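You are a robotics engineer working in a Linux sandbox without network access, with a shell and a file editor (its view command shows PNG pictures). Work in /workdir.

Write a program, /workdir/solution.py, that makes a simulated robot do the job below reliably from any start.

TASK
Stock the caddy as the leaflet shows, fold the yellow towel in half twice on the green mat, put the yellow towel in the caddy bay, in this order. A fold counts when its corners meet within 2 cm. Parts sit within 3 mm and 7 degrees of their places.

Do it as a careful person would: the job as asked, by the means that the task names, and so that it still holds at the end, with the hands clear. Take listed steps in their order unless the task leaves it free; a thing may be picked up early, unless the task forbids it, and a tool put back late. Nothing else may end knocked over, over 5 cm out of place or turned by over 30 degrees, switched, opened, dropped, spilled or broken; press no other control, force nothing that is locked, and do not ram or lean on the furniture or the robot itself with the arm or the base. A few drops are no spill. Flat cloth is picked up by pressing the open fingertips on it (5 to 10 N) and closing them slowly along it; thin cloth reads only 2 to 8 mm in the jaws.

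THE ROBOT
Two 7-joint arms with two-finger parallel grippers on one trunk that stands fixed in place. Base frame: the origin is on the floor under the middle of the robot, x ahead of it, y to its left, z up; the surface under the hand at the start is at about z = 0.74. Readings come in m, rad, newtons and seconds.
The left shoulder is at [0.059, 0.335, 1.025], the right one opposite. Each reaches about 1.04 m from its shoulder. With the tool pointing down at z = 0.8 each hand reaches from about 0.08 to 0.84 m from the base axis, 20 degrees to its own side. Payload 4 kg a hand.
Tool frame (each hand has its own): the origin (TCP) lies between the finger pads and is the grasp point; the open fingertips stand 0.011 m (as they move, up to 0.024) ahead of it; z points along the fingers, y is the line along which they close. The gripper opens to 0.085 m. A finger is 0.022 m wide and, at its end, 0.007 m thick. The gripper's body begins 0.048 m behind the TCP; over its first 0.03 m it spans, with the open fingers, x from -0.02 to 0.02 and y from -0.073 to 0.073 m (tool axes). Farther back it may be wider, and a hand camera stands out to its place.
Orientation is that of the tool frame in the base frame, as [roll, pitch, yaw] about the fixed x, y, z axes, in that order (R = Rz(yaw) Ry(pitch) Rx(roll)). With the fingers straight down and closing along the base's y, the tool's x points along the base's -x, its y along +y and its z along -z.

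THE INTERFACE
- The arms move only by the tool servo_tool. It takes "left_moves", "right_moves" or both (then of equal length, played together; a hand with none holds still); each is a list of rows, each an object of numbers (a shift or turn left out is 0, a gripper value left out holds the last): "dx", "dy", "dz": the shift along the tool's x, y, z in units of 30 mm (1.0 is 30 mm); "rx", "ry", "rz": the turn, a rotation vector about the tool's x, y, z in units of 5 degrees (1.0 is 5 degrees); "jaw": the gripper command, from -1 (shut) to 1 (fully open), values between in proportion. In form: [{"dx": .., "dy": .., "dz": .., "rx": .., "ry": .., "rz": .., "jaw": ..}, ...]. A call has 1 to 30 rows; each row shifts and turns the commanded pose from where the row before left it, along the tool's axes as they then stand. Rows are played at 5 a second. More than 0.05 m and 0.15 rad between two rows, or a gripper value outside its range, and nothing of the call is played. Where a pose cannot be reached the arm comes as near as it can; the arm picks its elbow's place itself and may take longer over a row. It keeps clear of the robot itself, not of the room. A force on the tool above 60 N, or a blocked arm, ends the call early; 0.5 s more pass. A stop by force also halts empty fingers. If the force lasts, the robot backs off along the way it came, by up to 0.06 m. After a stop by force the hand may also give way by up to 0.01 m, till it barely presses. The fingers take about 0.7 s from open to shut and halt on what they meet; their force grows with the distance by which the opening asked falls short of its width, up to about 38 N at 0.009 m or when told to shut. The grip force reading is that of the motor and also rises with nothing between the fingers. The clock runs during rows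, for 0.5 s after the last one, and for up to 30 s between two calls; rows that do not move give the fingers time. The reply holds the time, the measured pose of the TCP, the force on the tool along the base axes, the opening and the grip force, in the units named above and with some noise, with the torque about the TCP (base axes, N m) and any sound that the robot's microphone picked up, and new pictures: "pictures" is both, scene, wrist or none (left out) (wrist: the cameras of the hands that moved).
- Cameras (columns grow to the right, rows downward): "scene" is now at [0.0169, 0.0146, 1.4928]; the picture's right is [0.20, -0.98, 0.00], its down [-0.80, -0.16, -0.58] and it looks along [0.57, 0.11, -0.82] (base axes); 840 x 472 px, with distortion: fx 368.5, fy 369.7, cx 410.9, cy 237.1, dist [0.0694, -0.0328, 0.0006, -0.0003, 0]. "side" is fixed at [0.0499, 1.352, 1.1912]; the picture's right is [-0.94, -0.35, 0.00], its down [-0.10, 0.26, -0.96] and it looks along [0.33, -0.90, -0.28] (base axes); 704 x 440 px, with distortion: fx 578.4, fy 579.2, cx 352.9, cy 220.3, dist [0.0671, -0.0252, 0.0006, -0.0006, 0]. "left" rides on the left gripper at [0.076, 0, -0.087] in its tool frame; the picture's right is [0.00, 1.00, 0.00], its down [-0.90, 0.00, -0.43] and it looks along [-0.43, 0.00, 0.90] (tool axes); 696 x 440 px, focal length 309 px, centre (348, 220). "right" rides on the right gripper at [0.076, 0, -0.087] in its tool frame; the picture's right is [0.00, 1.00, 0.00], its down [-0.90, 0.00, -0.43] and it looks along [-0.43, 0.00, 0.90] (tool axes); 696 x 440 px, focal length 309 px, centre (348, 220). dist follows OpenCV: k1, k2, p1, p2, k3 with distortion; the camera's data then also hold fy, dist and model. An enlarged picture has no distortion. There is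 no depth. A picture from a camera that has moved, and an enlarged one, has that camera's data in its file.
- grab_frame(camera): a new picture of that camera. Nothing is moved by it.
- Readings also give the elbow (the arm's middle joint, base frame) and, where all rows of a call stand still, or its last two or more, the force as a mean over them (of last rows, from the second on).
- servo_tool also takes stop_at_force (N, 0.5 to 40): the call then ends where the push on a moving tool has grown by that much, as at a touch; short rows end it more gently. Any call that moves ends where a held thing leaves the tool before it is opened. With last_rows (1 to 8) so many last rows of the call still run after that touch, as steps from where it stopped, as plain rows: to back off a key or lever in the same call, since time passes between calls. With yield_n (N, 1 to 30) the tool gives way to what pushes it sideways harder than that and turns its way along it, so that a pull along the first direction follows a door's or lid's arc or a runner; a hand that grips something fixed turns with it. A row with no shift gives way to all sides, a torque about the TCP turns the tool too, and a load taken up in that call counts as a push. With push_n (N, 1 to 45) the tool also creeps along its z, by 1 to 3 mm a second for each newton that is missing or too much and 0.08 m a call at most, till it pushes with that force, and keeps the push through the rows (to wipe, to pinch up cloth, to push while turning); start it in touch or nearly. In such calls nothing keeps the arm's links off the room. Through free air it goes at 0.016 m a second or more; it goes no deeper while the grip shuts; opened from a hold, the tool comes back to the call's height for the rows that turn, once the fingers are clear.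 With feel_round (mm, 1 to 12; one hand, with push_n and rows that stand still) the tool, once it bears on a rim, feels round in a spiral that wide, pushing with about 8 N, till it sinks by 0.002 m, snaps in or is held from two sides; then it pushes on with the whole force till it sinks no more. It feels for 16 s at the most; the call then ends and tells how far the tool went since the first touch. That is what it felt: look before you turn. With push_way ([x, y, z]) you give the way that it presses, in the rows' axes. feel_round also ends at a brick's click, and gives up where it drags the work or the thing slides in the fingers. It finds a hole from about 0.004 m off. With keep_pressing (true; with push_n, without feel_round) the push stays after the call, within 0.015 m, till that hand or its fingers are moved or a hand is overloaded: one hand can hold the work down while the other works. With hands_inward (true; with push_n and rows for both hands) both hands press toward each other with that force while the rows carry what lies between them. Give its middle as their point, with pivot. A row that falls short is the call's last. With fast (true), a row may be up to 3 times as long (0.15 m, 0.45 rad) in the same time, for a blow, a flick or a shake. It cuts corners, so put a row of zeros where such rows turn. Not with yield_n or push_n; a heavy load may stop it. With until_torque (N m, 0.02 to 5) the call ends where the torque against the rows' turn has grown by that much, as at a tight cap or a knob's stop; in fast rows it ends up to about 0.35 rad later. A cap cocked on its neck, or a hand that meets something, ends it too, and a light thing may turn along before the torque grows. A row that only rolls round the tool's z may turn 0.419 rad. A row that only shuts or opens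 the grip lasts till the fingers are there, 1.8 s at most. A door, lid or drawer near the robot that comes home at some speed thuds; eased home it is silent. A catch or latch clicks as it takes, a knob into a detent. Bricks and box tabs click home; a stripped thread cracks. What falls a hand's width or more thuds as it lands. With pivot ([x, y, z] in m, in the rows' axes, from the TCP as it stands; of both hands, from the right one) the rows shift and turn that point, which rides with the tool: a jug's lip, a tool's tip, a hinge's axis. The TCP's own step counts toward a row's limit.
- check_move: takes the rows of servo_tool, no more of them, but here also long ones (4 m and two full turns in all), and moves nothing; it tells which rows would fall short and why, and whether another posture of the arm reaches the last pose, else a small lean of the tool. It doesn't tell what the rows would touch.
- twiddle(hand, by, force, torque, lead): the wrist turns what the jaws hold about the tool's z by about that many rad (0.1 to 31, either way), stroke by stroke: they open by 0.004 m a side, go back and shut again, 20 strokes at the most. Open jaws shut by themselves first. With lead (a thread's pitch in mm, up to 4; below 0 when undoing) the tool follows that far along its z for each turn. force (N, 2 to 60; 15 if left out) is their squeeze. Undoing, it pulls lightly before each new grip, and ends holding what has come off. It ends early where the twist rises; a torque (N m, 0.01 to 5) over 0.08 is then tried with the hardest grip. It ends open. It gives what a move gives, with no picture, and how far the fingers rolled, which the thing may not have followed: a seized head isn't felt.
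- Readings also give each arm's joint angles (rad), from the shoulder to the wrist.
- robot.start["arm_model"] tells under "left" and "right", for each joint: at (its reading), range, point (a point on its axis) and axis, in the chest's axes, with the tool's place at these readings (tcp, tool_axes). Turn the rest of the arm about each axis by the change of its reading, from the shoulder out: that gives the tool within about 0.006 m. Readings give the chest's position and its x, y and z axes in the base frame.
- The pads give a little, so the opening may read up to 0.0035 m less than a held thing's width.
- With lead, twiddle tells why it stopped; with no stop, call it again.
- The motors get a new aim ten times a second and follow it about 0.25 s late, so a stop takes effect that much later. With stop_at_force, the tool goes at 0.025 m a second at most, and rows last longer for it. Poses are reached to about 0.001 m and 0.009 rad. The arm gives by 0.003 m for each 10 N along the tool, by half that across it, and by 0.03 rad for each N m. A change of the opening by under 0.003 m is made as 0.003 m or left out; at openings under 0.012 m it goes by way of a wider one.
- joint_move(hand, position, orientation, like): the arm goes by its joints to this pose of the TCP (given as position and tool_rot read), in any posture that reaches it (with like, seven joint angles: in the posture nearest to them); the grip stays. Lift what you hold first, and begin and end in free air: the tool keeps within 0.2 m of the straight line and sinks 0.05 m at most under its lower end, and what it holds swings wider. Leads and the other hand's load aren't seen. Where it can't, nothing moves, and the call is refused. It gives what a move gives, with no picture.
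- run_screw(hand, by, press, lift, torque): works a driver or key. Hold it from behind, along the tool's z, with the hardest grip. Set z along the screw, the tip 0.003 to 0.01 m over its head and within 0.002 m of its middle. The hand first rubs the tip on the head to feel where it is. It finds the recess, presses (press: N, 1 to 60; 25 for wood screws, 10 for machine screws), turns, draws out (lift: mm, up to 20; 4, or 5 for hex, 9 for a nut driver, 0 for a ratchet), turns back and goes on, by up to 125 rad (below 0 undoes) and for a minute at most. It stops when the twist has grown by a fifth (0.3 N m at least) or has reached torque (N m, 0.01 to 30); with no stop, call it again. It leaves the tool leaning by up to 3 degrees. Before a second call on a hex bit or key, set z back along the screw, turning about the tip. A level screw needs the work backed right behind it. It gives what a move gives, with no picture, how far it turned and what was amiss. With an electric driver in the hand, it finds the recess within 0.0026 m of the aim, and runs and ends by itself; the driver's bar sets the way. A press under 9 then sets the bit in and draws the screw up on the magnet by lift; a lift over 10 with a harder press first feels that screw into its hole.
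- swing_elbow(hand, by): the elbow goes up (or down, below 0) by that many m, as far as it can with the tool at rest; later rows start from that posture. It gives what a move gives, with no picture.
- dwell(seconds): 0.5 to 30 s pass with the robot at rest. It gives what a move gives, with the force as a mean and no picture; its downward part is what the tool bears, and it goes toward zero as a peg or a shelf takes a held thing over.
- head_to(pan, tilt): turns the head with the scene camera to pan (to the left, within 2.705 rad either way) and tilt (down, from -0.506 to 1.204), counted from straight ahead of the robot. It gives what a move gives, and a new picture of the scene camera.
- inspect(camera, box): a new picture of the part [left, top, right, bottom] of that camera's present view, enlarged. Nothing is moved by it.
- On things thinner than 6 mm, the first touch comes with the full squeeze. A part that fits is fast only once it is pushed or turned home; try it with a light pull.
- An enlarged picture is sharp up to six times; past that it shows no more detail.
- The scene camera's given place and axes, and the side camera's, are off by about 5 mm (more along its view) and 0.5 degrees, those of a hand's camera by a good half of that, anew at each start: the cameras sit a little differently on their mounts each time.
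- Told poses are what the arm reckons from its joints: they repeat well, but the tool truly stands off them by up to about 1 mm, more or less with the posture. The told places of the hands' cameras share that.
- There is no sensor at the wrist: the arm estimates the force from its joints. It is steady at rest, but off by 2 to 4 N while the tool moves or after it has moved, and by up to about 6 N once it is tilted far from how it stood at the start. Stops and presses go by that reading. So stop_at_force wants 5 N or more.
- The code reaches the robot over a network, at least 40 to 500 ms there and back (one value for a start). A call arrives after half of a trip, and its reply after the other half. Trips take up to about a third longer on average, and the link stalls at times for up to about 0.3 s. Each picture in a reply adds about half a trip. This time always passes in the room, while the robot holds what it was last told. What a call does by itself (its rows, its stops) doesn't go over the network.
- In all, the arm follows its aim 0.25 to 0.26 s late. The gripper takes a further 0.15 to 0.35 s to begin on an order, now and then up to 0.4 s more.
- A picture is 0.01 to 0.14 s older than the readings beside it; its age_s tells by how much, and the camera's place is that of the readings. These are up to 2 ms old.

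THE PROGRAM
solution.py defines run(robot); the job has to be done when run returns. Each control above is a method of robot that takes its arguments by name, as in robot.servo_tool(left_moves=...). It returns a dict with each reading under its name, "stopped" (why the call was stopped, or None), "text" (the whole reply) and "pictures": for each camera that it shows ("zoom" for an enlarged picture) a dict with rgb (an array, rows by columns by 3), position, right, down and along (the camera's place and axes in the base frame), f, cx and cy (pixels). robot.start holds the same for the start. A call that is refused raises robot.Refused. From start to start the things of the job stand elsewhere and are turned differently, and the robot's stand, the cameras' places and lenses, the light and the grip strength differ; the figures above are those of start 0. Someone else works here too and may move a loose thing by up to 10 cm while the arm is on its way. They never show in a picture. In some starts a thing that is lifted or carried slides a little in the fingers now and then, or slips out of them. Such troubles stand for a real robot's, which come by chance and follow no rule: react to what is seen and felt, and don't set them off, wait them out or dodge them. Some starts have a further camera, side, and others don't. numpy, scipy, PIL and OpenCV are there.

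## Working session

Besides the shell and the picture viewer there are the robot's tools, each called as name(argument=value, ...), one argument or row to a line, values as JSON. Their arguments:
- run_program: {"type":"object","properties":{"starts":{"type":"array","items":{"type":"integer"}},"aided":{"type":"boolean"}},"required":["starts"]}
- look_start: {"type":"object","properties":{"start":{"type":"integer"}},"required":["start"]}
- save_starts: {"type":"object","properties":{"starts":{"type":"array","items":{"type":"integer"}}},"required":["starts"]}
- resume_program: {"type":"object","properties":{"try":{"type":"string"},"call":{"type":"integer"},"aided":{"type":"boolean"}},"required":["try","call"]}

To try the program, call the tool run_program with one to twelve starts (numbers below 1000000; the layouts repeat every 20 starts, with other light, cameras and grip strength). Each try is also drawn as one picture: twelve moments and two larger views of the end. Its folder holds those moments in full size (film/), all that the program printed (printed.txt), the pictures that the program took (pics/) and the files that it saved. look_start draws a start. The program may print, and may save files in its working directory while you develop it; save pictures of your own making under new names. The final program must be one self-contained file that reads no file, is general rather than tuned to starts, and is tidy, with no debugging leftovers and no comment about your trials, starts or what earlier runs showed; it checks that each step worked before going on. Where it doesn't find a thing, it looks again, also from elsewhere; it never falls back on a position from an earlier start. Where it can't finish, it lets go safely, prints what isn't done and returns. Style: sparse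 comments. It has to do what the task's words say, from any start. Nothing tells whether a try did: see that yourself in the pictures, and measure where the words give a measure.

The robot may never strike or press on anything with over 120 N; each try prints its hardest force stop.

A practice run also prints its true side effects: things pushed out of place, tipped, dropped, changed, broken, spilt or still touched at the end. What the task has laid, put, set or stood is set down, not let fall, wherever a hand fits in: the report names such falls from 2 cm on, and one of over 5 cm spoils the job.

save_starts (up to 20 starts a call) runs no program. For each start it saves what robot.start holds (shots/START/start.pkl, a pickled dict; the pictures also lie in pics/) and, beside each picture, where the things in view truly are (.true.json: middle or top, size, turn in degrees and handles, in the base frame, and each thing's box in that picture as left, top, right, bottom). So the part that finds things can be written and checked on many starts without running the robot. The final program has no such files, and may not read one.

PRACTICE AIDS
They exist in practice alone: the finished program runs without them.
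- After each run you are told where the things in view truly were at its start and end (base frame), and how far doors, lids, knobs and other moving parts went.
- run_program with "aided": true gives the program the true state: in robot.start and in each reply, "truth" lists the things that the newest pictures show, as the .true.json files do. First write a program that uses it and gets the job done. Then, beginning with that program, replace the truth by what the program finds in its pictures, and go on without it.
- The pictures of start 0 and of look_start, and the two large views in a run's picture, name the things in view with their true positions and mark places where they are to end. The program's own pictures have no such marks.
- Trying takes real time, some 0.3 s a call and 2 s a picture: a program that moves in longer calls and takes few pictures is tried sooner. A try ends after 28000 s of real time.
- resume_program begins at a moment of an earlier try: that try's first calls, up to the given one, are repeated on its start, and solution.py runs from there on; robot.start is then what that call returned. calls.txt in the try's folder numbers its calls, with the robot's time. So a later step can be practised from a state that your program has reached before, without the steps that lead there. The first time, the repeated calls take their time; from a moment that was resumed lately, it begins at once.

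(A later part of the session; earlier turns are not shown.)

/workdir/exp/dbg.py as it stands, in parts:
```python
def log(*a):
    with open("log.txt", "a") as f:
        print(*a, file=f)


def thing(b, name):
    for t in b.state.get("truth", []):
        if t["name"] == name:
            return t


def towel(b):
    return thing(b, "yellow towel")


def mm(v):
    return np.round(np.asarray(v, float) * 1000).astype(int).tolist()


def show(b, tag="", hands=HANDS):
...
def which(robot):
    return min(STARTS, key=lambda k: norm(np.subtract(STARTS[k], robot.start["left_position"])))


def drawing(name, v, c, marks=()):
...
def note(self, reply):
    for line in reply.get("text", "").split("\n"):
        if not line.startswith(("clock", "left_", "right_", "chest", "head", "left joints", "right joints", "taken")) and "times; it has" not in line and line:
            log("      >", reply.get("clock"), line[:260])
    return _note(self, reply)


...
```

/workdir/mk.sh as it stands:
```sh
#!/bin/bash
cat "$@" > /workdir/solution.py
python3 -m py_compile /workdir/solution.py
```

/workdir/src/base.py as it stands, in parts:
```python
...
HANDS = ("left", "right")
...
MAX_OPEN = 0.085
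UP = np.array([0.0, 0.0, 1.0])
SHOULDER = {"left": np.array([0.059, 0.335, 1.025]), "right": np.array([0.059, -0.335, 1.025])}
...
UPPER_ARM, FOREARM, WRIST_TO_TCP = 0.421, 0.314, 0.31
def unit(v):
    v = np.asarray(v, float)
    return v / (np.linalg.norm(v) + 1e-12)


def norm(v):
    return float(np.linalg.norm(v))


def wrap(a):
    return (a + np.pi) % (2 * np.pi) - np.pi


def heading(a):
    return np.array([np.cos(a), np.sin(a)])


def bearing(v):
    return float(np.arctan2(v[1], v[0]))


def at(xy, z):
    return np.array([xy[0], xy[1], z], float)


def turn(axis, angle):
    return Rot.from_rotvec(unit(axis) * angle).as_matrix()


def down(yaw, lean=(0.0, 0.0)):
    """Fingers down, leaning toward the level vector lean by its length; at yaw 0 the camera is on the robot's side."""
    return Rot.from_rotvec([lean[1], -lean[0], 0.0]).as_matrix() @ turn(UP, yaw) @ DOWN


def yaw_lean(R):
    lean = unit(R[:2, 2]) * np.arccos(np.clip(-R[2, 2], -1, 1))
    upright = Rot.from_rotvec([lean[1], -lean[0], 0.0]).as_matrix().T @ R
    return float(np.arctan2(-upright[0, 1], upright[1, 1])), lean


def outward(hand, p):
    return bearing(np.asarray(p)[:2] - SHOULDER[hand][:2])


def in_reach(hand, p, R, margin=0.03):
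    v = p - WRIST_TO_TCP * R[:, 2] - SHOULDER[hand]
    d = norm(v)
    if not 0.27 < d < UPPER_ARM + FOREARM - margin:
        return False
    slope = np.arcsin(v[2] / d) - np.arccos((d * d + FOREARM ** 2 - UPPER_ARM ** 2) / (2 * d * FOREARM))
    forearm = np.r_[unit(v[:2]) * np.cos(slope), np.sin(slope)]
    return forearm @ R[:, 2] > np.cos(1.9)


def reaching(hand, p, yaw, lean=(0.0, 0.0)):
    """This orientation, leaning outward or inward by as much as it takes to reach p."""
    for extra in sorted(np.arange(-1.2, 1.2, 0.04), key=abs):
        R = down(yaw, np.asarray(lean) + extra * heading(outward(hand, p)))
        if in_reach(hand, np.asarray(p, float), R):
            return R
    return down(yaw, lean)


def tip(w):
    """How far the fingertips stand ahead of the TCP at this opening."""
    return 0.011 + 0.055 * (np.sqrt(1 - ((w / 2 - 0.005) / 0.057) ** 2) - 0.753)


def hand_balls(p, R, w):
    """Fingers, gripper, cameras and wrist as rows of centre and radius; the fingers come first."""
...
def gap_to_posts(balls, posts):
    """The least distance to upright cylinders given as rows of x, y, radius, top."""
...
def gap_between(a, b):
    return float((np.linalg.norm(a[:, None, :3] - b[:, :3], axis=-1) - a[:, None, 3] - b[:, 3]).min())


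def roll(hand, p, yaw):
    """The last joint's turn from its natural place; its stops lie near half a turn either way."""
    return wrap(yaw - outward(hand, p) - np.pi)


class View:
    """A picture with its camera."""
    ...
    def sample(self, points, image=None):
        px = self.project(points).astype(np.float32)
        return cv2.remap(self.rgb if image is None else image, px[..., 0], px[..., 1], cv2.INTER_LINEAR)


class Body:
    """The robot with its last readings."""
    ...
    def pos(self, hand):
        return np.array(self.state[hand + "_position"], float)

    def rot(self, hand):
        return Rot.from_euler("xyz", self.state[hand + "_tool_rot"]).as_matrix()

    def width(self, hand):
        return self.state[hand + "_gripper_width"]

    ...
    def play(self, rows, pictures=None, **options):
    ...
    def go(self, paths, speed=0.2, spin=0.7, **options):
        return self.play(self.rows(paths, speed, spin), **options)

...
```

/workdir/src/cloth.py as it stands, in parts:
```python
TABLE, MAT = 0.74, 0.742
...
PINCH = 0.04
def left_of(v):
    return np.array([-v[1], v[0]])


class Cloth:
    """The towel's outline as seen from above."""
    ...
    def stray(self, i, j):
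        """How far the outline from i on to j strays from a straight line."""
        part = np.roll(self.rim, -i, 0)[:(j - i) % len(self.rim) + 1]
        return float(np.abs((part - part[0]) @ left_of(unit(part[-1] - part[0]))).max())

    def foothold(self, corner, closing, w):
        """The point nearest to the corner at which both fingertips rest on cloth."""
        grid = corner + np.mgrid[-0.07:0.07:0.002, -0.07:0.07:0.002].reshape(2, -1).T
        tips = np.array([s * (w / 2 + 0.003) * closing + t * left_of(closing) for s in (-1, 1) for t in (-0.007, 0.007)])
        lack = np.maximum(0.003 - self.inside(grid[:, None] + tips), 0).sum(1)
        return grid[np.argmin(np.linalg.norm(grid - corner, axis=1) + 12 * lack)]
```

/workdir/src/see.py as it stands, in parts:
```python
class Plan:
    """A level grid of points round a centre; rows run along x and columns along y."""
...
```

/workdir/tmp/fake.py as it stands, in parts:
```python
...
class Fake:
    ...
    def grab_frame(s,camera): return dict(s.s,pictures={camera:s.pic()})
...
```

```bash
cd /workdir && python3 - <<'E'
s=open('src/base.py').read()
old=s[s.index('def in_reach'):s.index('def reaching')]
new='''def elbow_and_wrist(hand, p, R):
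    wrist = p - WRIST_TO_TCP * R[:, 2]
    v = wrist - SHOULDER[hand]
    d = norm(v)
    slope = np.arcsin(v[2] / d) + np.arccos(np.clip((d * d + UPPER_ARM ** 2 - FOREARM ** 2) / (2 * d * UPPER_ARM), -1, 1))
    return SHOULDER[hand] + UPPER_ARM * at(unit(v[:2]) * np.cos(slope), np.sin(slope)), wrist


def in_reach(hand, p, R, margin=0.03):
    elbow, wrist = elbow_and_wrist(hand, p, R)
    return 0.27 < norm(wrist - SHOULDER[hand]) < UPPER_ARM + FOREARM - margin and unit(wrist - elbow) @ R[:, 2] > np.cos(1.9)


def arm_balls(hand, p, R):
    elbow, wrist = elbow_and_wrist(hand, p, R)
    return np.c_[np.r_[np.linspace(SHOULDER[hand], elbow, 6), np.linspace(elbow, wrist, 5)], np.linspace(0.1, 0.06, 11)]


'''
open('src/base.py','w').write(s.replace(old,new))
E
cat > exp/t8.py <<'E'


def survey(b, mat):
    o = outward("left", mat)
    p = at(mat[:2] - 0.12 * heading(o), 1.12)
    q = np.array([min(mat[0], 0.5), mat[1] - 0.42, 1.05])
    b.go({"left": [(p, down(o + np.pi, 0.42 * heading(o)), 0.085)], "right": [(q, down(outward("right", q) + np.pi), 0.05)]}, speed=0.24)
    return View(b.note(b.robot.grab_frame(camera="left"))["pictures"]["left"])


def holds(cloth, hand, corner, closing, posts, then=0.0, w=PINCH):
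    """Ways to pinch near this corner, best first, as cost, point and orientation."""
    found = []
    for off in np.radians([0, 10, -10, 20, -20, 30, -30, 45, -45, 60, -60, 75, -75, 90]):
        xy = cloth.foothold(corner, heading(closing + off), w)
        for yaw in (closing + off + np.pi / 2, closing + off - np.pi / 2):
            r = roll(hand, xy, yaw)
            if abs(r) > 2.6 or abs(r + then) > 2.45:
                continue
            for lean in np.arange(-0.5, 0.9, 0.1):
                R = down(yaw, -lean * heading(yaw))
                p = at(xy, MAT + 0.011 * abs(np.sin(lean))) - tip(w) * R[:, 2]
                balls = hand_balls(p, R, w)
                if in_reach(hand, p, R) and in_reach(hand, p + 0.07 * UP, R) and gap_to_posts(balls, posts) > 0.008:
                    found.append((abs(off) + 0.5 * abs(lean) + 0.05 * abs(r) + 10 * norm(xy - corner), p, R, np.r_[balls, arm_balls(hand, p, R)]))
    return sorted(found, key=lambda f: f[0])


def pinch(b, grips, inward, w=PINCH, force=6):
    b.go({h: [(at(p, max(b.pos(h)[2], 0.93)), reaching(h, at(p, max(b.pos(h)[2], 0.93)), *yaw_lean(R)), w), (p + 0.07 * UP, R), (p + 0.005 * UP,)] for h, (p, R) in grips.items()}, speed=0.22)
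    rows = {}
    for h, (p, R) in grips.items():
        share = float(np.clip(1.4 * R[:2, 1] @ inward[h], -1, 1))
        share = np.copysign(max(abs(share), 0.1), share)
        ws = np.linspace(w, 0.012, int(w / 0.007))
        rows[h] = [{"jaw": b.jaw[h]}] * 3 + [{"dy": share * (a - c) / 2 / 0.03, "jaw": 2 * c / MAX_OPEN - 1} for a, c in zip(ws, ws[1:])]
    b.play(rows, push_n=force)
    b.go({h: [(b.pos(h) + z * UP, None, 0.0) for z in (0.001, 0.0015, 0.002, 0.0025, 0.003, 0.0035, 0.004, 0.006, 0.012)] for h in grips})
    show(b, "pinched", list(grips))


def pair(cloth, mat, posts, a, c, ia, ic, beta=np.pi / 2):
    best = None
    for (l, il), (r, ir) in (((a, ia), (c, ic)), ((c, ic), (a, ia))):
        e = unit(l - r)
        swing = wrap(np.pi / 2 - bearing(e))
        if abs(swing) > 2.0:
            continue
        n = left_of(e) * np.sign(left_of(e) @ (cloth.centre - l))
        ls = holds(cloth, "left", l, bearing(np.cos(beta) * e + np.sin(beta) * n), posts, swing)
        rs = holds(cloth, "right", r, bearing(-np.cos(beta) * e + np.sin(beta) * n), posts, swing)
        options = sorted(((f[0] + g[0] + 0.2 * abs(swing), i, j) for i, f in enumerate(ls) for j, g in enumerate(rs)))
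        for cost, i, j in options[:3000]:
            if gap_between(ls[i][3], rs[j][3]) > 0.025:
                if best is None or cost < best[0]:
                    best = cost, {"left": ls[i][1:3], "right": rs[j][1:3]}, {"left": il, "right": ir}, n, {"left": l, "right": r}
                break
    return best


def tips_of(b, h):
    return b.pos(h) + 0.024 * b.rot(h)[:, 2]


def release(b, hands, away, sweep=0.02, w=0.045):
    P = {h: b.pos(h) for h in hands}
    b.go({h: [(P[h] + at(away * w / 2 * k / 3, 0), None, w * k / 3) for k in (1, 2, 3)] + [(P[h] + at(away * (w / 2 + sweep * k / 3), 0),) for k in (1, 2, 3)] +
          [(P[h] + at(away * (w / 2 + sweep + 0.01), 0.04),), (P[h] + at(away * (w / 2 + sweep), 0.2), reaching(h, P[h] + at(away * (w / 2 + sweep), 0.2), *yaw_lean(b.rot(h))))] for h in hands})


def spread(b, mat, grips, inward, n, corners, tag, fold=None):
    pinch(b, grips, inward)
    b.go({h: [(b.pos(h) + 0.02 * UP,)] for h in HANDS})
    if min(b.width(h) for h in HANDS) < 0.001:
        log("MISSED")
        b.go({h: [(b.pos(h) - 0.02 * UP,)] for h in HANDS})
        release(b, HANDS, -n)
        return False
    tips = {h: tips_of(b, h) for h in HANDS}
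    e = (tips["left"] - tips["right"])[:2]
    mid, half, swing = (tips["left"] + tips["right"])[:2] / 2, norm(e) / 2, wrap(np.pi / 2 - bearing(e))
    yaws = {h: yaw_lean(b.rot(h)) for h in HANDS}
    body = np.sign((turn(UP, swing) @ at(n, 0))[0])
    log("held", {h: (mm((tips[h][:2] - corners[h]) @ n), mm((tips[h][:2] - corners[h]) @ unit(e))) for h in HANDS}, "apart", mm(2 * half))

    def pose(xy, z, half, share=1.0):
        out = {}
        for h, s in zip(HANDS, (1, -1)):
            q = at(xy + s * half * heading(bearing(e) + share * swing), z)
            l = (turn(UP, share * swing) @ at(yaws[h][1], 0))[:2] * (1 - 0.5 * share)
            R = reaching(h, q + 0.024 * UP, yaws[h][0] + share * swing, l)
            out[h] = (q - 0.024 * R[:, 2], R)
        return out

    def path(*steps):
        return {h: [s[h] for s in steps] for h in HANDS}

    y = mat[1] - 0.01
    trail = -body if fold == "plain" else body
    hang = np.array([mat[0] - 0.025 + 0.17 * trail, y])
    h0 = min(half - 0.008, 0.12)
    b.go(path(pose(mid, 0.9, half - 0.008, 0), *[pose(mid + (hang - mid) * k, 0.9 + 0.19 * min(1, 2 * k), h0, k) for k in (0.25, 0.5, 0.75, 1)]), speed=0.15)
    r = b.go(path(pose(hang, 1.09, 0.2)), stop_at_force=5)
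    taut = norm(tips_of(b, "left") - tips_of(b, "right")) / 2
    show(b, "taut %.3f body %d swing %.0f" % (2 * taut, body, np.degrees(swing)))
    half = taut - 0.003
    x = lambda d: hang - [trail * d, 0]
    if not fold:
        b.go(path(pose(x(0.0), 1.04, half), pose(x(0.24), 0.80, half), pose(x(0.28), 0.76, half), pose(x(0.30), 0.748, half)), speed=0.12)
        show(b, "laid")
        release(b, HANDS, np.array([-trail, 0.0]))
        return False
    b.go(path(pose(x(0.0), 1.04, half), pose(x(0.22), 0.83, half), pose(x(0.29), 0.79, half)), speed=0.12)
    show(b, "laid")
    cs = np.array(towel(b)["own_corners"])
    tail = cs[np.argsort(-trail * cs[:, 0])[:2], :2]
    goal = tail.mean(0) - [trail * 0.035, 0]
    g = lambda d: goal - [trail * d, 0]
    r = b.go(path(pose(g(0.19), 0.82, half), pose(g(0.12), 0.85, half), pose(g(0.08), 0.835, half)), speed=0.1, pictures="wrist")
    show(b, "apex")
    b.go(path(pose(g(0.02), 0.77, half), pose(g(0.0), 0.752, half)), speed=0.08)
    show(b, "folded")
    release(b, HANDS, np.array([trail, 0.0]))
    return True


def shake_out(b, cloth, mat, posts, i):
    corner, inward = cloth.rim[i], cloth.inward(i)
    o = bearing(inward)
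    _, p, R, _ = holds(cloth, "left", corner, o, posts)[0]
    pinch(b, {"left": (p, R)}, {"left": inward})
    way = unit([0.3, 1.0])
    yaw = yaw_lean(R)[0] + bearing(-way) - o
    if abs(roll("left", mat, yaw)) > 2.5:
        yaw += np.pi
    hang = mat[:2] - 0.17 * way - [0.03, 0]
    P = lambda xy, z: (at(xy, z), reaching("left", at(xy, z), yaw))
    b.go({"left": [(p + 0.1 * UP,), P(p[:2], 1.1), P(hang, 1.22)]})
    b.go({"left": [P(hang, 1.15), P(hang + 0.30 * way, 0.83), P(hang + 0.36 * way, 0.775)]}, speed=0.12)
    show(b, "dragged", ["left"])
    release(b, ["left"], way, 0.0)


def look(b, mat, tag):
    v = survey(b, mat)
    cloth = Cloth(v, mat)
    log("=== ", tag, "area %.2f" % (cloth.area / 0.09), towel(b)["lies_open"], mm(towel(b)["own_corners"]))
    return v, cloth


def one_hand(b, p, closing, lean=0.0, hand="left"):
    yaw = min((closing + np.pi / 2, closing - np.pi / 2), key=lambda y: abs(roll(hand, p, y)))
    return lambda xy, z, l=(0, 0): (lambda R: (at(xy, z) - 0.024 * R[:, 2], R))(reaching(hand, at(xy, z + 0.024), yaw, l))


def second_fold(b, mat, cloth, frac, lean):
    cs = np.array(towel(b)["own_corners"])[:, :2]
    cs = cs[np.argsort(cs[:, 1])]
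    src, dst = cs[2:], cs[:2]
    e = unit(src.mean(0) - dst.mean(0))
    n = left_of(e) * np.sign(left_of(e) @ (cloth.centre - src.mean(0)))
    depth = np.percentile((cloth.rim - src.mean(0)) @ n, 90)
    start = src[np.argmin(src @ e)] + frac * depth * n
    w = 0.045
    xy = cloth.foothold(start - (w / 2 + 0.008) * e, e, w)
    P = one_hand(b, xy, bearing(e))
    pinch(b, {"left": P(xy, MAT + 0.003)}, {"left": -e}, w)
    now = tips_of(b, "left")[:2]
    inset = (src.mean(0) - now) @ e
    goal = now - e * ((src.mean(0) - dst.mean(0)) @ e - inset - 0.035)
    log("fold2 inset", mm(inset), "from", mm(now), "to", mm(goal))
    l = lean * e
    b.go({"left": [P(now + 0.15 * (goal - now), 0.79, -l), P(now + 0.5 * (goal - now), 0.845), P(goal + 0.07 * e, 0.83, l / 2), P(goal + 0.02 * e, 0.775, l), P(goal, 0.757, l)]}, speed=0.1, pictures="scene")
    show(b, "folded2", ["left"])
    release(b, ["left"], -e)
    return e


def carry(b, mat, cloth, e, bay):
    rim = cloth.rim
    n = left_of(e)
    c = cloth.centre
    spine = c + e * ((rim - c) @ e)[np.abs((rim - c) @ n) < 0.02].max()
    w = 0.05
    xy = spine - (w / 2 + 0.002) * e
    P = one_hand(b, xy, bearing(e))
    pinch(b, {"left": P(xy, MAT + 0.006)}, {"left": -e}, w, 8)
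    now = tips_of(b, "left")[:2]
    Y = np.array([0, 1.0])
    Q = one_hand(b, bay, np.pi / 2)
    b.go({"left": [P(now - 0.03 * e, 0.82), P(now - 0.08 * e, 0.92), Q(bay - 0.07 * Y, 0.93)]}, speed=0.12, pictures="scene")
    show(b, "over", ["left"])
    b.go({"left": [Q(bay - 0.07 * Y, 0.865), Q(bay + 0.01 * Y, 0.79), Q(bay + 0.04 * Y, 0.76)]}, speed=0.08)
    show(b, "in", ["left"])
    release(b, ["left"], Y, 0.0, 0.04)


def run(robot):
    b = Body(robot)
    k = which(robot)
    c = np.array(thing(b, "tractor caddy")["centre"])
    mat = c + [0.025, 0.345, 0]
    posts = [(c[0] + dx, c[1] + 0.09, 0.022, 0.775) for dx in np.arange(-0.14, 0.15, 0.02)]
    for it in range(6):
        v, cloth = look(b, mat, it)
        tips = cloth.tips()
        options = []
        for i, qi in tips:
            for j, qj in tips:
                d = norm(cloth.rim[i] - cloth.rim[j])
                if d > 0.13:
                    options.append((min(d, 0.62 - d) - 2.5 * cloth.stray(i, j) + 0.1 * (qi + qj), i, j, min(qi, qj) > 0.3 and 0.255 < d < 0.335 and cloth.stray(i, j) < 0.015))
        plans = []
        if it:
            for s, i, j, clean in sorted(options)[::-1][:4]:
                plan = pair(cloth, mat, posts, cloth.rim[i], cloth.rim[j], cloth.inward(i), cloth.inward(j))
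                if plan:
                    plans.append((s - 0.04 * plan[0], clean, plan))
        if plans:
            _, clean, plan = max(plans, key=lambda p: p[0])
            drawing("it%d" % it, v, cloth, [p + 0.02 * R[:, 2] for p, R in plan[1].values()])
            fold = clean and cloth.area > 0.055 and ("plain" if k % 2 == 0 else "flipped")
            log("plan cost %.2f" % plan[0], fold)
            if spread(b, mat, *plan[1:], "it%d" % it, fold):
                break
        else:
            i = max(tips, key=lambda t: t[1] * 0.05 + norm(cloth.rim[t[0]] - cloth.centre))[0]
            drawing("it%d" % it, v, cloth, [cloth.rim[i]])
            shake_out(b, cloth, mat, posts, i)
    else:
        return
    v, cloth = look(b, mat, "F1")
    drawing("it6", v, cloth)
    e = second_fold(b, mat, cloth, 0.5 if k % 4 < 2 else 0.3, 0.5 if k >= 6 else 0.0)
    v, cloth = look(b, mat, "F2")
    drawing("it7", v, cloth)
    bay = c[:2] - [0.056, 0]
    carry(b, mat, cloth, e, bay)
    v = survey(b, mat - [0, 0.15, 0])
    log("=== BAY", towel(b)["lies_open"], mm(towel(b)["own_corners"]))
    cv2.imwrite("it8.jpg", v.sample(Plan(bay, 0.19, 0.001, 0.75).points)[::-1, ::-1, ::-1])
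E
./mk.sh src/base.py src/see.py src/cloth.py exp/dbg.py exp/t8.py
cat > grid.py <<'E'
import cv2,numpy as np,sys,glob,os
run=sys.argv[1]; W=int(sys.argv[2]); pat=sys.argv[3] if len(sys.argv)>3 else 'it*.jpg'
rows=[]
for d in sorted(glob.glob(f'runs/{run}_start*'),key=lambda d:int(d.split('start')[1])):
    r=[]
    for f in sorted(glob.glob(f'{d}/{pat}')):
        im=cv2.resize(cv2.imread(f),(W,W),interpolation=cv2.INTER_AREA)
        cv2.putText(im,d.split('start')[1]+':'+os.path.basename(f)[:-4],(2,14),0,0.5,(255,255,255),2); r.append(im)
    rows+=r
n=int(os.environ.get('COLS',2000//W))
while len(rows)%n: rows.append(np.zeros((W,W,3),np.uint8))
cv2.imwrite('tmp/m.png',np.vstack([np.hstack(rows[i:i+n]) for i in range(0,len(rows),n)]))
E
python3 - <<'E' 2>&1 | tail
import sys,os; sys.path.insert(0,'/workdir/tmp')
from fake import *
import solution
os.chdir('/workdir/tmp/f')
for k in (0,9,11):
    fs=[f for f in sorted(glob.glob(f'/workdir/runs/010_start{k}/pics/*_left.png')) if '000_' not in f]
    r=Fake(k,fs); solution.run(r); print(k,r.s['clock'],r.calls)
E
```

```text
  unreachable 15 left [0.297 0.422 0.792] [0. 0.]
  unreachable 15 left [0.292 0.422 0.812] [0. 0.]
  unreachable 40 left [0.396 0.277 0.796] [0.39 0.31]
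  unreachable 41 left [0.369 0.255 0.778] [0.35 0.32]
  unreachable 41 left [0.363 0.251 0.778] [0.35 0.32]
  unreachable 41 left [0.358 0.247 0.778] [0.35 0.32]
  unreachable 41 left [0.353 0.242 0.778] [0.35 0.32]
  unreachable 41 left [0.347 0.238 0.778] [0.35 0.32]
  unreachable 41 left [0.343 0.235 0.798] [0.35 0.32]
11 162.79999999999998 50
```

run_program(
  starts=[0,1,2,3,4,5,6,7,8,9,10,11],
  aided=true,
)

```text
start 0: the program ran to its end; ended at 239 s after 77 calls; force stops 0; side effects: none; picture: runs/014_start0/film.png
truly, at the start (base frame, m): mix oil bottle middle [0.643, -0.261, 0.789], turned -168.0 degrees; mix oil bottle middle [0.756, -0.239, 0.789], turned 22.0 degrees; fuel stabilizer bottle middle [0.402, -0.228, 0.796], turned 96.0 degrees; grease jar middle [0.553, -0.246, 0.769], turned -61.0 degrees; plug socket middle [0.409, -0.165, 0.771], turned -177.0 degrees; long spark plug middle [0.46, -0.182, 0.787], turned 0.0 degrees; long spark plug middle [0.46, -0.23, 0.787], turned 0.0 degrees; tire gauge middle [0.46, -0.278, 0.808], turned 0.0 degrees; yellow towel middle [0.635, 0.331, 0.764], its own corners [[0.618, 0.339, 0.743], [0.616, 0.234, 0.75], [0.602, 0.24, 0.759], [0.692, 0.39, 0.743]], 24% lying open; green mat top [0.6, 0.335, 0.742], turned -90.0 degrees; caddy bay top [0.519, -0.01, 0.744], turned -90.0 degrees; tractor caddy middle [0.575, -0.01, 0.757], turned -90.0 degrees
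truly, at the end (base frame, m): mix oil bottle middle [0.643, -0.261, 0.789], turned -168.0 degrees; mix oil bottle middle [0.756, -0.239, 0.789], turned 22.0 degrees; fuel stabilizer bottle middle [0.402, -0.228, 0.796], turned 96.0 degrees; grease jar middle [0.553, -0.246, 0.769], turned -61.0 degrees; plug socket middle [0.409, -0.165, 0.771], turned -177.0 degrees; long spark plug middle [0.46, -0.182, 0.787], turned 0.0 degrees; long spark plug middle [0.46, -0.23, 0.787], turned 0.0 degrees; tire gauge middle [0.46, -0.278, 0.808], turned 0.0 degrees; yellow towel middle [0.554, 0.044, 0.771], its own corners [[0.537, 0.159, 0.749], [0.579, 0.128, 0.749], [0.668, 0.049, 0.771], [0.556, 0.048, 0.746]], 23% lying open; green mat top [0.6, 0.335, 0.742], turned -90.0 degrees; caddy bay top [0.519, -0.01, 0.744], turned -90.0 degrees; tractor caddy middle [0.575, -0.01, 0.757], turned -90.0 degrees

start 1: the program ran to its end; ended at 194 s after 58 calls; force stops 0; side effects: caddy towel is still touched; picture: runs/014_start1/film.png
truly, at the start (base frame, m): mix oil bottle middle [0.461, -0.372, 0.789], turned 104.0 degrees; mix oil bottle middle [0.66, -0.434, 0.789], turned -148.0 degrees; fuel stabilizer bottle middle [0.813, -0.373, 0.796], turned 88.0 degrees; grease jar middle [0.526, -0.448, 0.769], turned 173.0 degrees; plug socket middle [0.464, -0.263, 0.771], turned 51.0 degrees; long spark plug middle [0.51, -0.282, 0.787], turned 0.0 degrees; long spark plug middle [0.51, -0.33, 0.787], turned 0.0 degrees; tire gauge middle [0.51, -0.378, 0.808], turned 0.0 degrees; yellow towel middle [0.638, 0.208, 0.764], its own corners [[0.62, 0.221, 0.743], [0.601, 0.114, 0.764], [0.568, 0.138, 0.773], [0.711, 0.263, 0.743]], 24%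 lying open; green mat top [0.65, 0.235, 0.742], turned -90.0 degrees; caddy bay top [0.569, -0.11, 0.744], turned -90.0 degrees; tractor caddy middle [0.625, -0.11, 0.757], turned -90.0 degrees
truly, at the end (base frame, m): mix oil bottle middle [0.461, -0.372, 0.789], turned 104.0 degrees; mix oil bottle middle [0.66, -0.434, 0.789], turned -148.0 degrees; fuel stabilizer bottle middle [0.813, -0.373, 0.796], turned 88.0 degrees; grease jar middle [0.526, -0.448, 0.769], turned 173.0 degrees; plug socket middle [0.464, -0.263, 0.771], turned 51.0 degrees; long spark plug middle [0.51, -0.282, 0.787], turned 0.0 degrees; long spark plug middle [0.51, -0.33, 0.787], turned 0.0 degrees; tire gauge middle [0.51, -0.378, 0.808], turned 0.0 degrees; yellow towel middle [0.642, 0.207, 0.744], its own corners [[0.747, 0.363, 0.744], [0.808, 0.087, 0.743], [0.497, 0.05, 0.753], [0.476, 0.344, 0.743]], 92% lying open; green mat top [0.65, 0.235, 0.742], turned -90.0 degrees; caddy bay top [0.569, -0.11, 0.744], turned -90.0 degrees; tractor caddy middle [0.625, -0.11, 0.757], turned -90.0 degrees; leaflet middle [0.983, -0.154, 0.873], turned -97.0 degrees; starter pawl box middle [0.55, 0.6, 0.75], turned 7.0 degrees

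start 2: the program ran to its end; ended at 163 s after 57 calls; force stops 1, the hardest at 60 N; side effects: none; picture: runs/014_start2/film.png
truly, at the start (base frame, m): mix oil bottle middle [0.653, -0.395, 0.789], turned 4.0 degrees; mix oil bottle middle [0.807, -0.191, 0.789], turned 58.0 degrees; fuel stabilizer bottle middle [0.624, -0.325, 0.796], turned 168.0 degrees; grease jar middle [0.693, -0.293, 0.769], turned 135.0 degrees; plug socket middle [0.507, -0.323, 0.771], turned -20.0 degrees; long spark plug middle [0.46, -0.282, 0.787], turned 0.0 degrees; long spark plug middle [0.46, -0.33, 0.787], turned 0.0 degrees; tire gauge middle [0.46, -0.378, 0.808], turned 0.0 degrees; yellow towel middle [0.576, 0.245, 0.768], its own corners [[0.554, 0.264, 0.743], [0.529, 0.163, 0.757], [0.51, 0.177, 0.762], [0.645, 0.297, 0.743]], 19% lying open; caddy bay top [0.519, -0.11, 0.744], turned -90.0 degrees; tractor caddy middle [0.575, -0.11, 0.757], turned -90.0 degrees
truly, at the end (base frame, m): mix oil bottle middle [0.653, -0.395, 0.789], turned 4.0 degrees; mix oil bottle middle [0.807, -0.191, 0.789], turned 58.0 degrees; fuel stabilizer bottle middle [0.624, -0.325, 0.796], turned 168.0 degrees; grease jar middle [0.693, -0.293, 0.769], turned 135.0 degrees; plug socket middle [0.507, -0.323, 0.771], turned -20.0 degrees; long spark plug middle [0.46, -0.282, 0.787], turned 0.0 degrees; long spark plug middle [0.46, -0.33, 0.787], turned 0.0 degrees; tire gauge middle [0.46, -0.378, 0.808], turned 0.0 degrees; yellow towel middle [0.508, -0.054, 0.764], its own corners [[0.512, -0.119, 0.745], [0.545, -0.179, 0.745], [0.406, -0.031, 0.75], [0.498, 0.02, 0.741]], 31% lying open; green mat top [0.6, 0.235, 0.742], turned -90.0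 degrees; caddy bay top [0.511, -0.141, 0.744], turned -82.0 degrees; tractor caddy middle [0.567, -0.133, 0.757], turned -82.0 degrees

start 3: the program ran to its end; ended at 236 s after 77 calls; force stops 0; side effects: none; picture: runs/014_start3/film.png
truly, at the start (base frame, m): mix oil bottle middle [0.481, -0.371, 0.789], turned 1.0 degrees; mix oil bottle middle [0.593, -0.341, 0.789], turned -35.0 degrees; fuel stabilizer bottle middle [0.368, -0.379, 0.796], turned -148.0 degrees; grease jar middle [0.669, -0.241, 0.769], turned -125.0 degrees; plug socket middle [0.524, -0.264, 0.771], turned 54.0 degrees; long spark plug middle [0.36, -0.232, 0.787], turned 0.0 degrees; long spark plug middle [0.36, -0.28, 0.787], turned 0.0 degrees; tire gauge middle [0.36, -0.328, 0.808], turned 0.0 degrees; yellow towel middle [0.514, 0.246, 0.762], its own corners [[0.49, 0.266, 0.743], [0.498, 0.161, 0.782], [0.457, 0.155, 0.785], [0.597, 0.281, 0.743]], 25% lying open; green mat top [0.5, 0.285, 0.742], turned -90.0 degrees; caddy bay top [0.419, -0.06, 0.744], turned -90.0 degrees; tractor caddy middle [0.475, -0.06, 0.757], turned -90.0 degrees
truly, at the end (base frame, m): mix oil bottle middle [0.481, -0.371, 0.789], turned 1.0 degrees; mix oil bottle middle [0.593, -0.341, 0.789], turned -35.0 degrees; fuel stabilizer bottle middle [0.368, -0.379, 0.796], turned -148.0 degrees; grease jar middle [0.669, -0.241, 0.769], turned -125.0 degrees; plug socket middle [0.524, -0.264, 0.771], turned 54.0 degrees; long spark plug middle [0.36, -0.232, 0.787], turned 0.0 degrees; long spark plug middle [0.36, -0.28, 0.787], turned 0.0 degrees; tire gauge middle [0.36, -0.328, 0.808], turned 0.0 degrees; yellow towel middle [0.435, -0.094, 0.775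], its own corners [[0.425, -0.069, 0.747], [0.486, -0.046, 0.745], [0.425, -0.036, 0.745], [0.42, -0.103, 0.75]], 16% lying open; green mat top [0.5, 0.285, 0.742], turned -90.0 degrees; caddy bay top [0.419, -0.06, 0.744], turned -90.0 degrees; tractor caddy middle [0.475, -0.06, 0.757], turned -90.0 degrees; leaflet middle [0.847, -0.141, 0.873], turned -88.0 degrees

start 4: the program ran to its end; ended at 184 s after 65 calls; force stops 1, the hardest at 60 N; side effects: none; picture: runs/014_start4/film.png
truly, at the start (base frame, m): mix oil bottle middle [0.617, -0.389, 0.789], turned 90.0 degrees; mix oil bottle middle [0.659, -0.239, 0.789], turned -87.0 degrees; fuel stabilizer bottle middle [0.513, -0.258, 0.796], turned -172.0 degrees; grease jar middle [0.514, -0.319, 0.769], turned -75.0 degrees; plug socket middle [0.605, -0.235, 0.771], turned 163.0 degrees; long spark plug middle [0.41, -0.232, 0.787], turned 0.0 degrees; long spark plug middle [0.41, -0.28, 0.787], turned 0.0 degrees; tire gauge middle [0.41, -0.328, 0.808], turned 0.0 degrees; yellow towel middle [0.576, 0.344, 0.768], its own corners [[0.552, 0.361, 0.743], [0.539, 0.26, 0.747], [0.533, 0.268, 0.769], [0.636, 0.412, 0.743]], 20% lying open; green mat top [0.55, 0.285, 0.742], turned -90.0 degrees; caddy bay top [0.469, -0.06, 0.744], turned -90.0 degrees; tractor caddy middle [0.525, -0.06, 0.757], turned -90.0 degrees; leaflet middle [0.866, -0.181, 0.873], turned -94.0 degrees
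truly, at the end (base frame, m): mix oil bottle middle [0.617, -0.389, 0.789], turned 90.0 degrees; mix oil bottle middle [0.659, -0.239, 0.789], turned -87.0 degrees; fuel stabilizer bottle middle [0.513, -0.258, 0.796], turned -172.0 degrees; grease jar middle [0.514, -0.319, 0.769], turned -75.0 degrees; plug socket middle [0.605, -0.235, 0.771], turned 163.0 degrees; long spark plug middle [0.41, -0.232, 0.787], turned 0.0 degrees; long spark plug middle [0.41, -0.28, 0.787], turned 0.0 degrees; tire gauge middle [0.41, -0.328, 0.808], turned 0.0 degrees; yellow towel middle [0.496, -0.024, 0.768], its own corners [[0.565, 0.012, 0.745], [0.429, 0.034, 0.756], [0.412, -0.023, 0.75], [0.597, 0.007, 0.775]], 19% lying open; green mat top [0.55, 0.285, 0.742], turned -90.0 degrees; caddy bay top [0.47, -0.061, 0.744], turned -90.0 degrees; tractor caddy middle [0.526, -0.061, 0.757], turned -90.0 degrees; leaflet middle [0.866, -0.181, 0.873], turned -94.0 degrees

start 5: the program ran to its end; ended at 194 s after 65 calls; force stops 0; side effects: none; picture: runs/014_start5/film.png
truly, at the start (base frame, m): mix oil bottle middle [0.64, -0.379, 0.789], turned -80.0 degrees; mix oil bottle middle [0.653, -0.511, 0.789], turned 44.0 degrees; fuel stabilizer bottle middle [0.559, -0.399, 0.796], turned 6.0 degrees; grease jar middle [0.352, -0.54, 0.769], turned -150.0 degrees; plug socket middle [0.421, -0.457, 0.771], turned 124.0 degrees; long spark plug middle [0.36, -0.382, 0.787], turned 0.0 degrees; long spark plug middle [0.36, -0.43, 0.787], turned 0.0 degrees; tire gauge middle [0.36, -0.478, 0.808], turned 0.0 degrees; yellow towel middle [0.468, 0.172, 0.764], its own corners [[0.45, 0.198, 0.743], [0.419, 0.077, 0.778], [0.403, 0.109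, 0.769], [0.565, 0.206, 0.743]], 26% lying open; green mat top [0.5, 0.135, 0.742], turned -90.0 degrees; caddy bay top [0.419, -0.21, 0.744], turned -90.0 degrees; tractor caddy middle [0.475, -0.21, 0.757], turned -90.0 degrees
truly, at the end (base frame, m): mix oil bottle middle [0.64, -0.379, 0.789], turned -80.0 degrees; mix oil bottle middle [0.653, -0.511, 0.789], turned 44.0 degrees; fuel stabilizer bottle middle [0.559, -0.399, 0.796], turned 6.0 degrees; grease jar middle [0.352, -0.54, 0.769], turned -150.0 degrees; plug socket middle [0.421, -0.457, 0.771], turned 124.0 degrees; long spark plug middle [0.36, -0.382, 0.787], turned 0.0 degrees; long spark plug middle [0.36, -0.43, 0.787], turned 0.0 degrees; tire gauge middle [0.36, -0.478, 0.808], turned 0.0 degrees; yellow towel middle [0.415, -0.246, 0.765], its own corners [[0.44, -0.243, 0.745], [0.465, -0.247, 0.745], [0.49, -0.27, 0.754], [0.414, -0.209, 0.745]], 20% lying open; green mat top [0.5, 0.135, 0.742], turned -90.0 degrees; caddy bay top [0.419, -0.21, 0.744], turned -90.0 degrees; tractor caddy middle [0.475, -0.21, 0.757], turned -90.0 degrees

start 6: the program ran to its end; ended at 203 s after 67 calls; force stops 1, the hardest at 60 N; side effects: none; picture: runs/014_start6/film.png
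truly, at the start (base frame, m): mix oil bottle middle [0.484, -0.225, 0.789], turned 4.0 degrees; mix oil bottle middle [0.43, -0.312, 0.789], turned -73.0 degrees; fuel stabilizer bottle middle [0.51, -0.312, 0.796], turned -76.0 degrees; grease jar middle [0.656, -0.226, 0.769], turned 61.0 degrees; plug socket middle [0.626, -0.304, 0.771], turned 137.0 degrees; long spark plug middle [0.36, -0.232, 0.787], turned 0.0 degrees; long spark plug middle [0.36, -0.28, 0.787], turned 0.0 degrees; tire gauge middle [0.36, -0.328, 0.808], turned 0.0 degrees; yellow towel middle [0.538, 0.258, 0.764], its own corners [[0.508, 0.277, 0.743], [0.517, 0.155, 0.777], [0.472, 0.218, 0.779], [0.624, 0.315, 0.743]], 24% lying open; green mat top [0.5, 0.285, 0.742], turned -90.0 degrees; caddy bay top [0.419, -0.06, 0.744], turned -90.0 degrees; tractor caddy middle [0.475, -0.06, 0.757], turned -90.0 degrees
truly, at the end (base frame, m): mix oil bottle middle [0.484, -0.225, 0.789], turned 4.0 degrees; mix oil bottle middle [0.43, -0.312, 0.789], turned -73.0 degrees; fuel stabilizer bottle middle [0.51, -0.312, 0.796], turned -76.0 degrees; grease jar middle [0.656, -0.226, 0.769], turned 61.0 degrees; plug socket middle [0.626, -0.304, 0.771], turned 137.0 degrees; long spark plug middle [0.36, -0.232, 0.787], turned 0.0 degrees; long spark plug middle [0.36, -0.28, 0.787], turned 0.0 degrees; tire gauge middle [0.36, -0.328, 0.808], turned 0.0 degrees; yellow towel middle [0.413, -0.102, 0.772], its own corners [[0.391, -0.093, 0.747], [0.363, -0.097, 0.762], [0.384, -0.066, 0.745], [0.447, -0.07, 0.747]], 18% lying open; green mat top [0.5, 0.285, 0.742], turned -90.0 degrees; caddy bay top [0.419, -0.06, 0.744], turned -90.0 degrees; tractor caddy middle [0.475, -0.06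, 0.757], turned -90.0 degrees; leaflet middle [0.829, -0.175, 0.873], turned -82.0 degrees

start 7: the program ran to its end; ended at 202 s after 67 calls; force stops 0; side effects: none; picture: runs/014_start7/film.png
truly, at the start (base frame, m): mix oil bottle middle [0.442, -0.335, 0.789], turned -63.0 degrees; mix oil bottle middle [0.577, -0.186, 0.789], turned -117.0 degrees; fuel stabilizer bottle middle [0.526, -0.339, 0.796], turned -91.0 degrees; grease jar middle [0.51, -0.231, 0.769], turned -170.0 degrees; plug socket middle [0.308, -0.17, 0.771], turned 0.0 degrees; long spark plug middle [0.36, -0.182, 0.787], turned 0.0 degrees; long spark plug middle [0.36, -0.23, 0.787], turned 0.0 degrees; tire gauge middle [0.36, -0.278, 0.808], turned 0.0 degrees; yellow towel middle [0.529, 0.277, 0.76], its own corners [[0.533, 0.291, 0.743], [0.453, 0.226, 0.746], [0.455, 0.21, 0.757], [0.662, 0.313, 0.744]], 28% lying open; green mat top [0.5, 0.335, 0.742], turned -90.0 degrees; caddy bay top [0.419, -0.01, 0.744], turned -90.0 degrees; tractor caddy middle [0.475, -0.01, 0.757], turned -90.0 degrees; leaflet middle [0.828, -0.079, 0.873], turned -98.0 degrees
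truly, at the end (base frame, m): mix oil bottle middle [0.442, -0.335, 0.789], turned -63.0 degrees; mix oil bottle middle [0.577, -0.186, 0.789], turned -117.0 degrees; fuel stabilizer bottle middle [0.526, -0.339, 0.796], turned -91.0 degrees; grease jar middle [0.51, -0.231, 0.769], turned -170.0 degrees; plug socket middle [0.308, -0.17, 0.771], turned 0.0 degrees; long spark plug middle [0.36, -0.182, 0.787], turned 0.0 degrees; long spark plug middle [0.36, -0.23, 0.787], turned 0.0 degrees; tire gauge middle [0.36, -0.278, 0.808], turned 0.0 degrees; yellow towel middle [0.431, -0.051, 0.765], its own corners [[0.531, -0.01, 0.774], [0.411, -0.018, 0.746], [0.456, 0.051, 0.761], [0.43, 0.017, 0.745]], 23% lying open; green mat top [0.5, 0.335, 0.742], turned -90.0 degrees; caddy bay top [0.419, -0.01, 0.744], turned -90.0 degrees; tractor caddy middle [0.475, -0.01, 0.757], turned -90.0 degrees; leaflet middle [0.828, -0.079, 0.873], turned -98.0 degrees

start 8: the program ran to its end; ended at 186 s after 58 calls; force stops 1, the hardest at 60 N; side effects: none; picture: runs/014_start8/film.png
truly, at the start (base frame, m): mix oil bottle middle [0.571, -0.223, 0.789], turned -146.0 degrees; mix oil bottle middle [0.35, -0.217, 0.789], turned -45.0 degrees; fuel stabilizer bottle middle [0.486, -0.24, 0.796], turned 133.0 degrees; grease jar middle [0.667, -0.335, 0.769], turned 144.0 degrees; plug socket middle [0.485, -0.39, 0.771], turned 5.0 degrees; long spark plug middle [0.41, -0.232, 0.787], turned 0.0 degrees; long spark plug middle [0.41, -0.28, 0.787], turned 0.0 degrees; tire gauge middle [0.41, -0.328, 0.808], turned 0.0 degrees; yellow towel middle [0.613, 0.236, 0.763], its own corners [[0.589, 0.254, 0.743], [0.564, 0.139,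 0.768], [0.552, 0.18, 0.773], [0.699, 0.285, 0.743]], 24% lying open; green mat top [0.55, 0.285, 0.742], turned -90.0 degrees; caddy bay top [0.469, -0.06, 0.744], turned -90.0 degrees; tractor caddy middle [0.525, -0.06, 0.757], turned -90.0 degrees
truly, at the end (base frame, m): mix oil bottle middle [0.571, -0.223, 0.789], turned -146.0 degrees; mix oil bottle middle [0.35, -0.217, 0.789], turned -45.0 degrees; fuel stabilizer bottle middle [0.486, -0.24, 0.796], turned 133.0 degrees; grease jar middle [0.667, -0.335, 0.769], turned 144.0 degrees; plug socket middle [0.485, -0.39, 0.771], turned 5.0 degrees; long spark plug middle [0.41, -0.232, 0.787], turned 0.0 degrees; long spark plug middle [0.41, -0.28, 0.787], turned 0.0 degrees; tire gauge middle [0.41, -0.328, 0.808], turned 0.0 degrees; yellow towel middle [0.533, 0.275, 0.745], its own corners [[0.376, 0.128, 0.744], [0.384, 0.418, 0.743], [0.654, 0.42, 0.744], [0.677, 0.144, 0.743]], 89% lying open; green mat top [0.55, 0.285, 0.742], turned -90.0 degrees; caddy bay top [0.469, -0.06, 0.744], turned -90.0 degrees; tractor caddy middle [0.525, -0.06, 0.757], turned -90.0 degrees; leaflet middle [0.894, -0.124, 0.873], turned -91.0 degrees; starter pawl box middle [0.45, 0.65, 0.75], turned 7.0 degrees

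start 9: the program ran to its end; ended at 185 s after 58 calls; force stops 0; side effects: none; picture: runs/014_start9/film.png
truly, at the start (base frame, m): mix oil bottle middle [0.531, -0.394, 0.789], turned 168.0 degrees; mix oil bottle middle [0.428, -0.384, 0.789], turned -172.0 degrees; fuel stabilizer bottle middle [0.61, -0.5, 0.796], turned 11.0 degrees; grease jar middle [0.677, -0.365, 0.769], turned -105.0 degrees; plug socket middle [0.35, -0.535, 0.771], turned -89.0 degrees; long spark plug middle [0.36, -0.382, 0.787], turned 0.0 degrees; long spark plug middle [0.36, -0.43, 0.787], turned 0.0 degrees; tire gauge middle [0.36, -0.478, 0.808], turned 0.0 degrees; yellow towel middle [0.54, 0.152, 0.762], its own corners [[0.523, 0.165, 0.743], [0.498, 0.055, 0.775], [0.495, 0.051, 0.782], [0.634, 0.211, 0.743]], 27% lying open; green mat top [0.5, 0.135, 0.742], turned -90.0 degrees; caddy bay top [0.419, -0.21, 0.744], turned -90.0 degrees; tractor caddy middle [0.475, -0.21, 0.757], turned -90.0 degrees
truly, at the end (base frame, m): mix oil bottle middle [0.531, -0.394, 0.789], turned 168.0 degrees; mix oil bottle middle [0.428, -0.384, 0.789], turned -172.0 degrees; fuel stabilizer bottle middle [0.61, -0.5, 0.796], turned 11.0 degrees; grease jar middle [0.677, -0.365, 0.769], turned -105.0 degrees; plug socket middle [0.35, -0.535, 0.771], turned -89.0 degrees; long spark plug middle [0.36, -0.382, 0.787], turned 0.0 degrees; long spark plug middle [0.36, -0.43, 0.787], turned 0.0 degrees; tire gauge middle [0.36, -0.478, 0.808], turned 0.0 degrees; yellow towel middle [0.416, 0.123, 0.748], its own corners [[0.558, -0.025, 0.743], [0.311, -0.011, 0.743], [0.303, 0.267, 0.745], [0.491, 0.129, 0.754]], 61% lying open; green mat top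 [0.5, 0.135, 0.742], turned -90.0 degrees; caddy bay top [0.419, -0.21, 0.744], turned -90.0 degrees; starter pawl box middle [0.4, 0.5, 0.75], turned 7.0 degrees; tractor caddy middle [0.475, -0.21, 0.757], turned -90.0 degrees

start 10: the program ran to its end; ended at 172 s after 57 calls; force stops 0; side effects: none; picture: runs/014_start10/film.png
truly, at the start (base frame, m): mix oil bottle middle [0.46, -0.238, 0.789], turned -170.0 degrees; mix oil bottle middle [0.539, -0.357, 0.789], turned 48.0 degrees; fuel stabilizer bottle middle [0.474, -0.36, 0.796], turned -10.0 degrees; grease jar middle [0.371, -0.373, 0.769], turned 135.0 degrees; plug socket middle [0.271, -0.398, 0.771], turned -79.0 degrees; long spark plug middle [0.31, -0.232, 0.787], turned 0.0 degrees; long spark plug middle [0.31, -0.28, 0.787], turned 0.0 degrees; tire gauge middle [0.31, -0.328, 0.808], turned 0.0 degrees; yellow towel middle [0.5, 0.298, 0.766], its own corners [[0.487, 0.302, 0.743], [0.51, 0.2, 0.781], [0.452, 0.229, 0.75], [0.556, 0.335, 0.743]], 20% lying open; green mat top [0.45, 0.285, 0.742], turned -90.0 degrees; caddy bay top [0.369, -0.06, 0.744], turned -90.0 degrees; tractor caddy middle [0.425, -0.06, 0.757], turned -90.0 degrees; leaflet middle [0.789, -0.165, 0.873], turned -93.0 degrees
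truly, at the end (base frame, m): mix oil bottle middle [0.46, -0.238, 0.789], turned -170.0 degrees; mix oil bottle middle [0.539, -0.357, 0.789], turned 48.0 degrees; fuel stabilizer bottle middle [0.474, -0.36, 0.796], turned -10.0 degrees; grease jar middle [0.371, -0.373, 0.769], turned 135.0 degrees; plug socket middle [0.271, -0.398, 0.771], turned -79.0 degrees; long spark plug middle [0.31, -0.232, 0.787], turned 0.0 degrees; long spark plug middle [0.31, -0.28, 0.787], turned 0.0 degrees; tire gauge middle [0.31, -0.328, 0.808], turned 0.0 degrees; yellow towel middle [0.407, 0.01, 0.767], its own corners [[0.314, -0.075, 0.745], [0.47, 0.073, 0.778], [0.353, 0.122, 0.743], [0.364, 0.077, 0.763]], 30% lying open; green mat top [0.45, 0.285, 0.742], turned -90.0 degrees; caddy bay top [0.369, -0.06, 0.744], turned -90.0 degrees; tractor caddy middle [0.425, -0.06, 0.757], turned -90.0 degrees; leaflet middle [0.789, -0.165, 0.873], turned -93.0 degrees

start 11: the program ran to its end; ended at 186 s after 58 calls; force stops 0; side effects: none; picture: runs/014_start11/film.png
truly, at the start (base frame, m): mix oil bottle middle [0.43, -0.413, 0.789], turned -91.0 degrees; mix oil bottle middle [0.627, -0.289, 0.789], turned 109.0 degrees; fuel stabilizer bottle middle [0.312, -0.324, 0.796], turned -90.0 degrees; grease jar middle [0.463, -0.35, 0.769], turned -178.0 degrees; plug socket middle [0.561, -0.346, 0.771], turned -46.0 degrees; long spark plug middle [0.36, -0.282, 0.787], turned 0.0 degrees; long spark plug middle [0.36, -0.33, 0.787], turned 0.0 degrees; tire gauge middle [0.36, -0.378, 0.808], turned 0.0 degrees; yellow towel middle [0.484, 0.249, 0.763], its own corners [[0.473, 0.273, 0.743], [0.4, 0.192, 0.754], [0.422, 0.182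, 0.775], [0.602, 0.299, 0.743]], 26% lying open; green mat top [0.5, 0.235, 0.742], turned -90.0 degrees; caddy bay top [0.419, -0.11, 0.744], turned -90.0 degrees; leaflet middle [0.799, -0.227, 0.873], turned -92.0 degrees; tractor caddy middle [0.475, -0.11, 0.757], turned -90.0 degrees
truly, at the end (base frame, m): mix oil bottle middle [0.43, -0.413, 0.789], turned -91.0 degrees; mix oil bottle middle [0.627, -0.289, 0.789], turned 109.0 degrees; fuel stabilizer bottle middle [0.312, -0.324, 0.796], turned -90.0 degrees; grease jar middle [0.463, -0.35, 0.769], turned -178.0 degrees; plug socket middle [0.561, -0.346, 0.771], turned -46.0 degrees; long spark plug middle [0.36, -0.282, 0.787], turned 0.0 degrees; long spark plug middle [0.36, -0.33, 0.787], turned 0.0 degrees; tire gauge middle [0.36, -0.378, 0.808], turned 0.0 degrees; yellow towel middle [0.379, 0.21, 0.748], its own corners [[0.493, 0.148, 0.743], [0.358, 0.048, 0.757], [0.521, 0.257, 0.745], [0.341, 0.421, 0.752]], 49% lying open; green mat top [0.5, 0.235, 0.742], turned -90.0 degrees; caddy bay top [0.419, -0.11, 0.744], turned -90.0 degrees; starter pawl box middle [0.4, 0.6, 0.75], turned 7.0 degrees; tractor caddy middle [0.475, -0.11, 0.757], turned -90.0 degrees
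```

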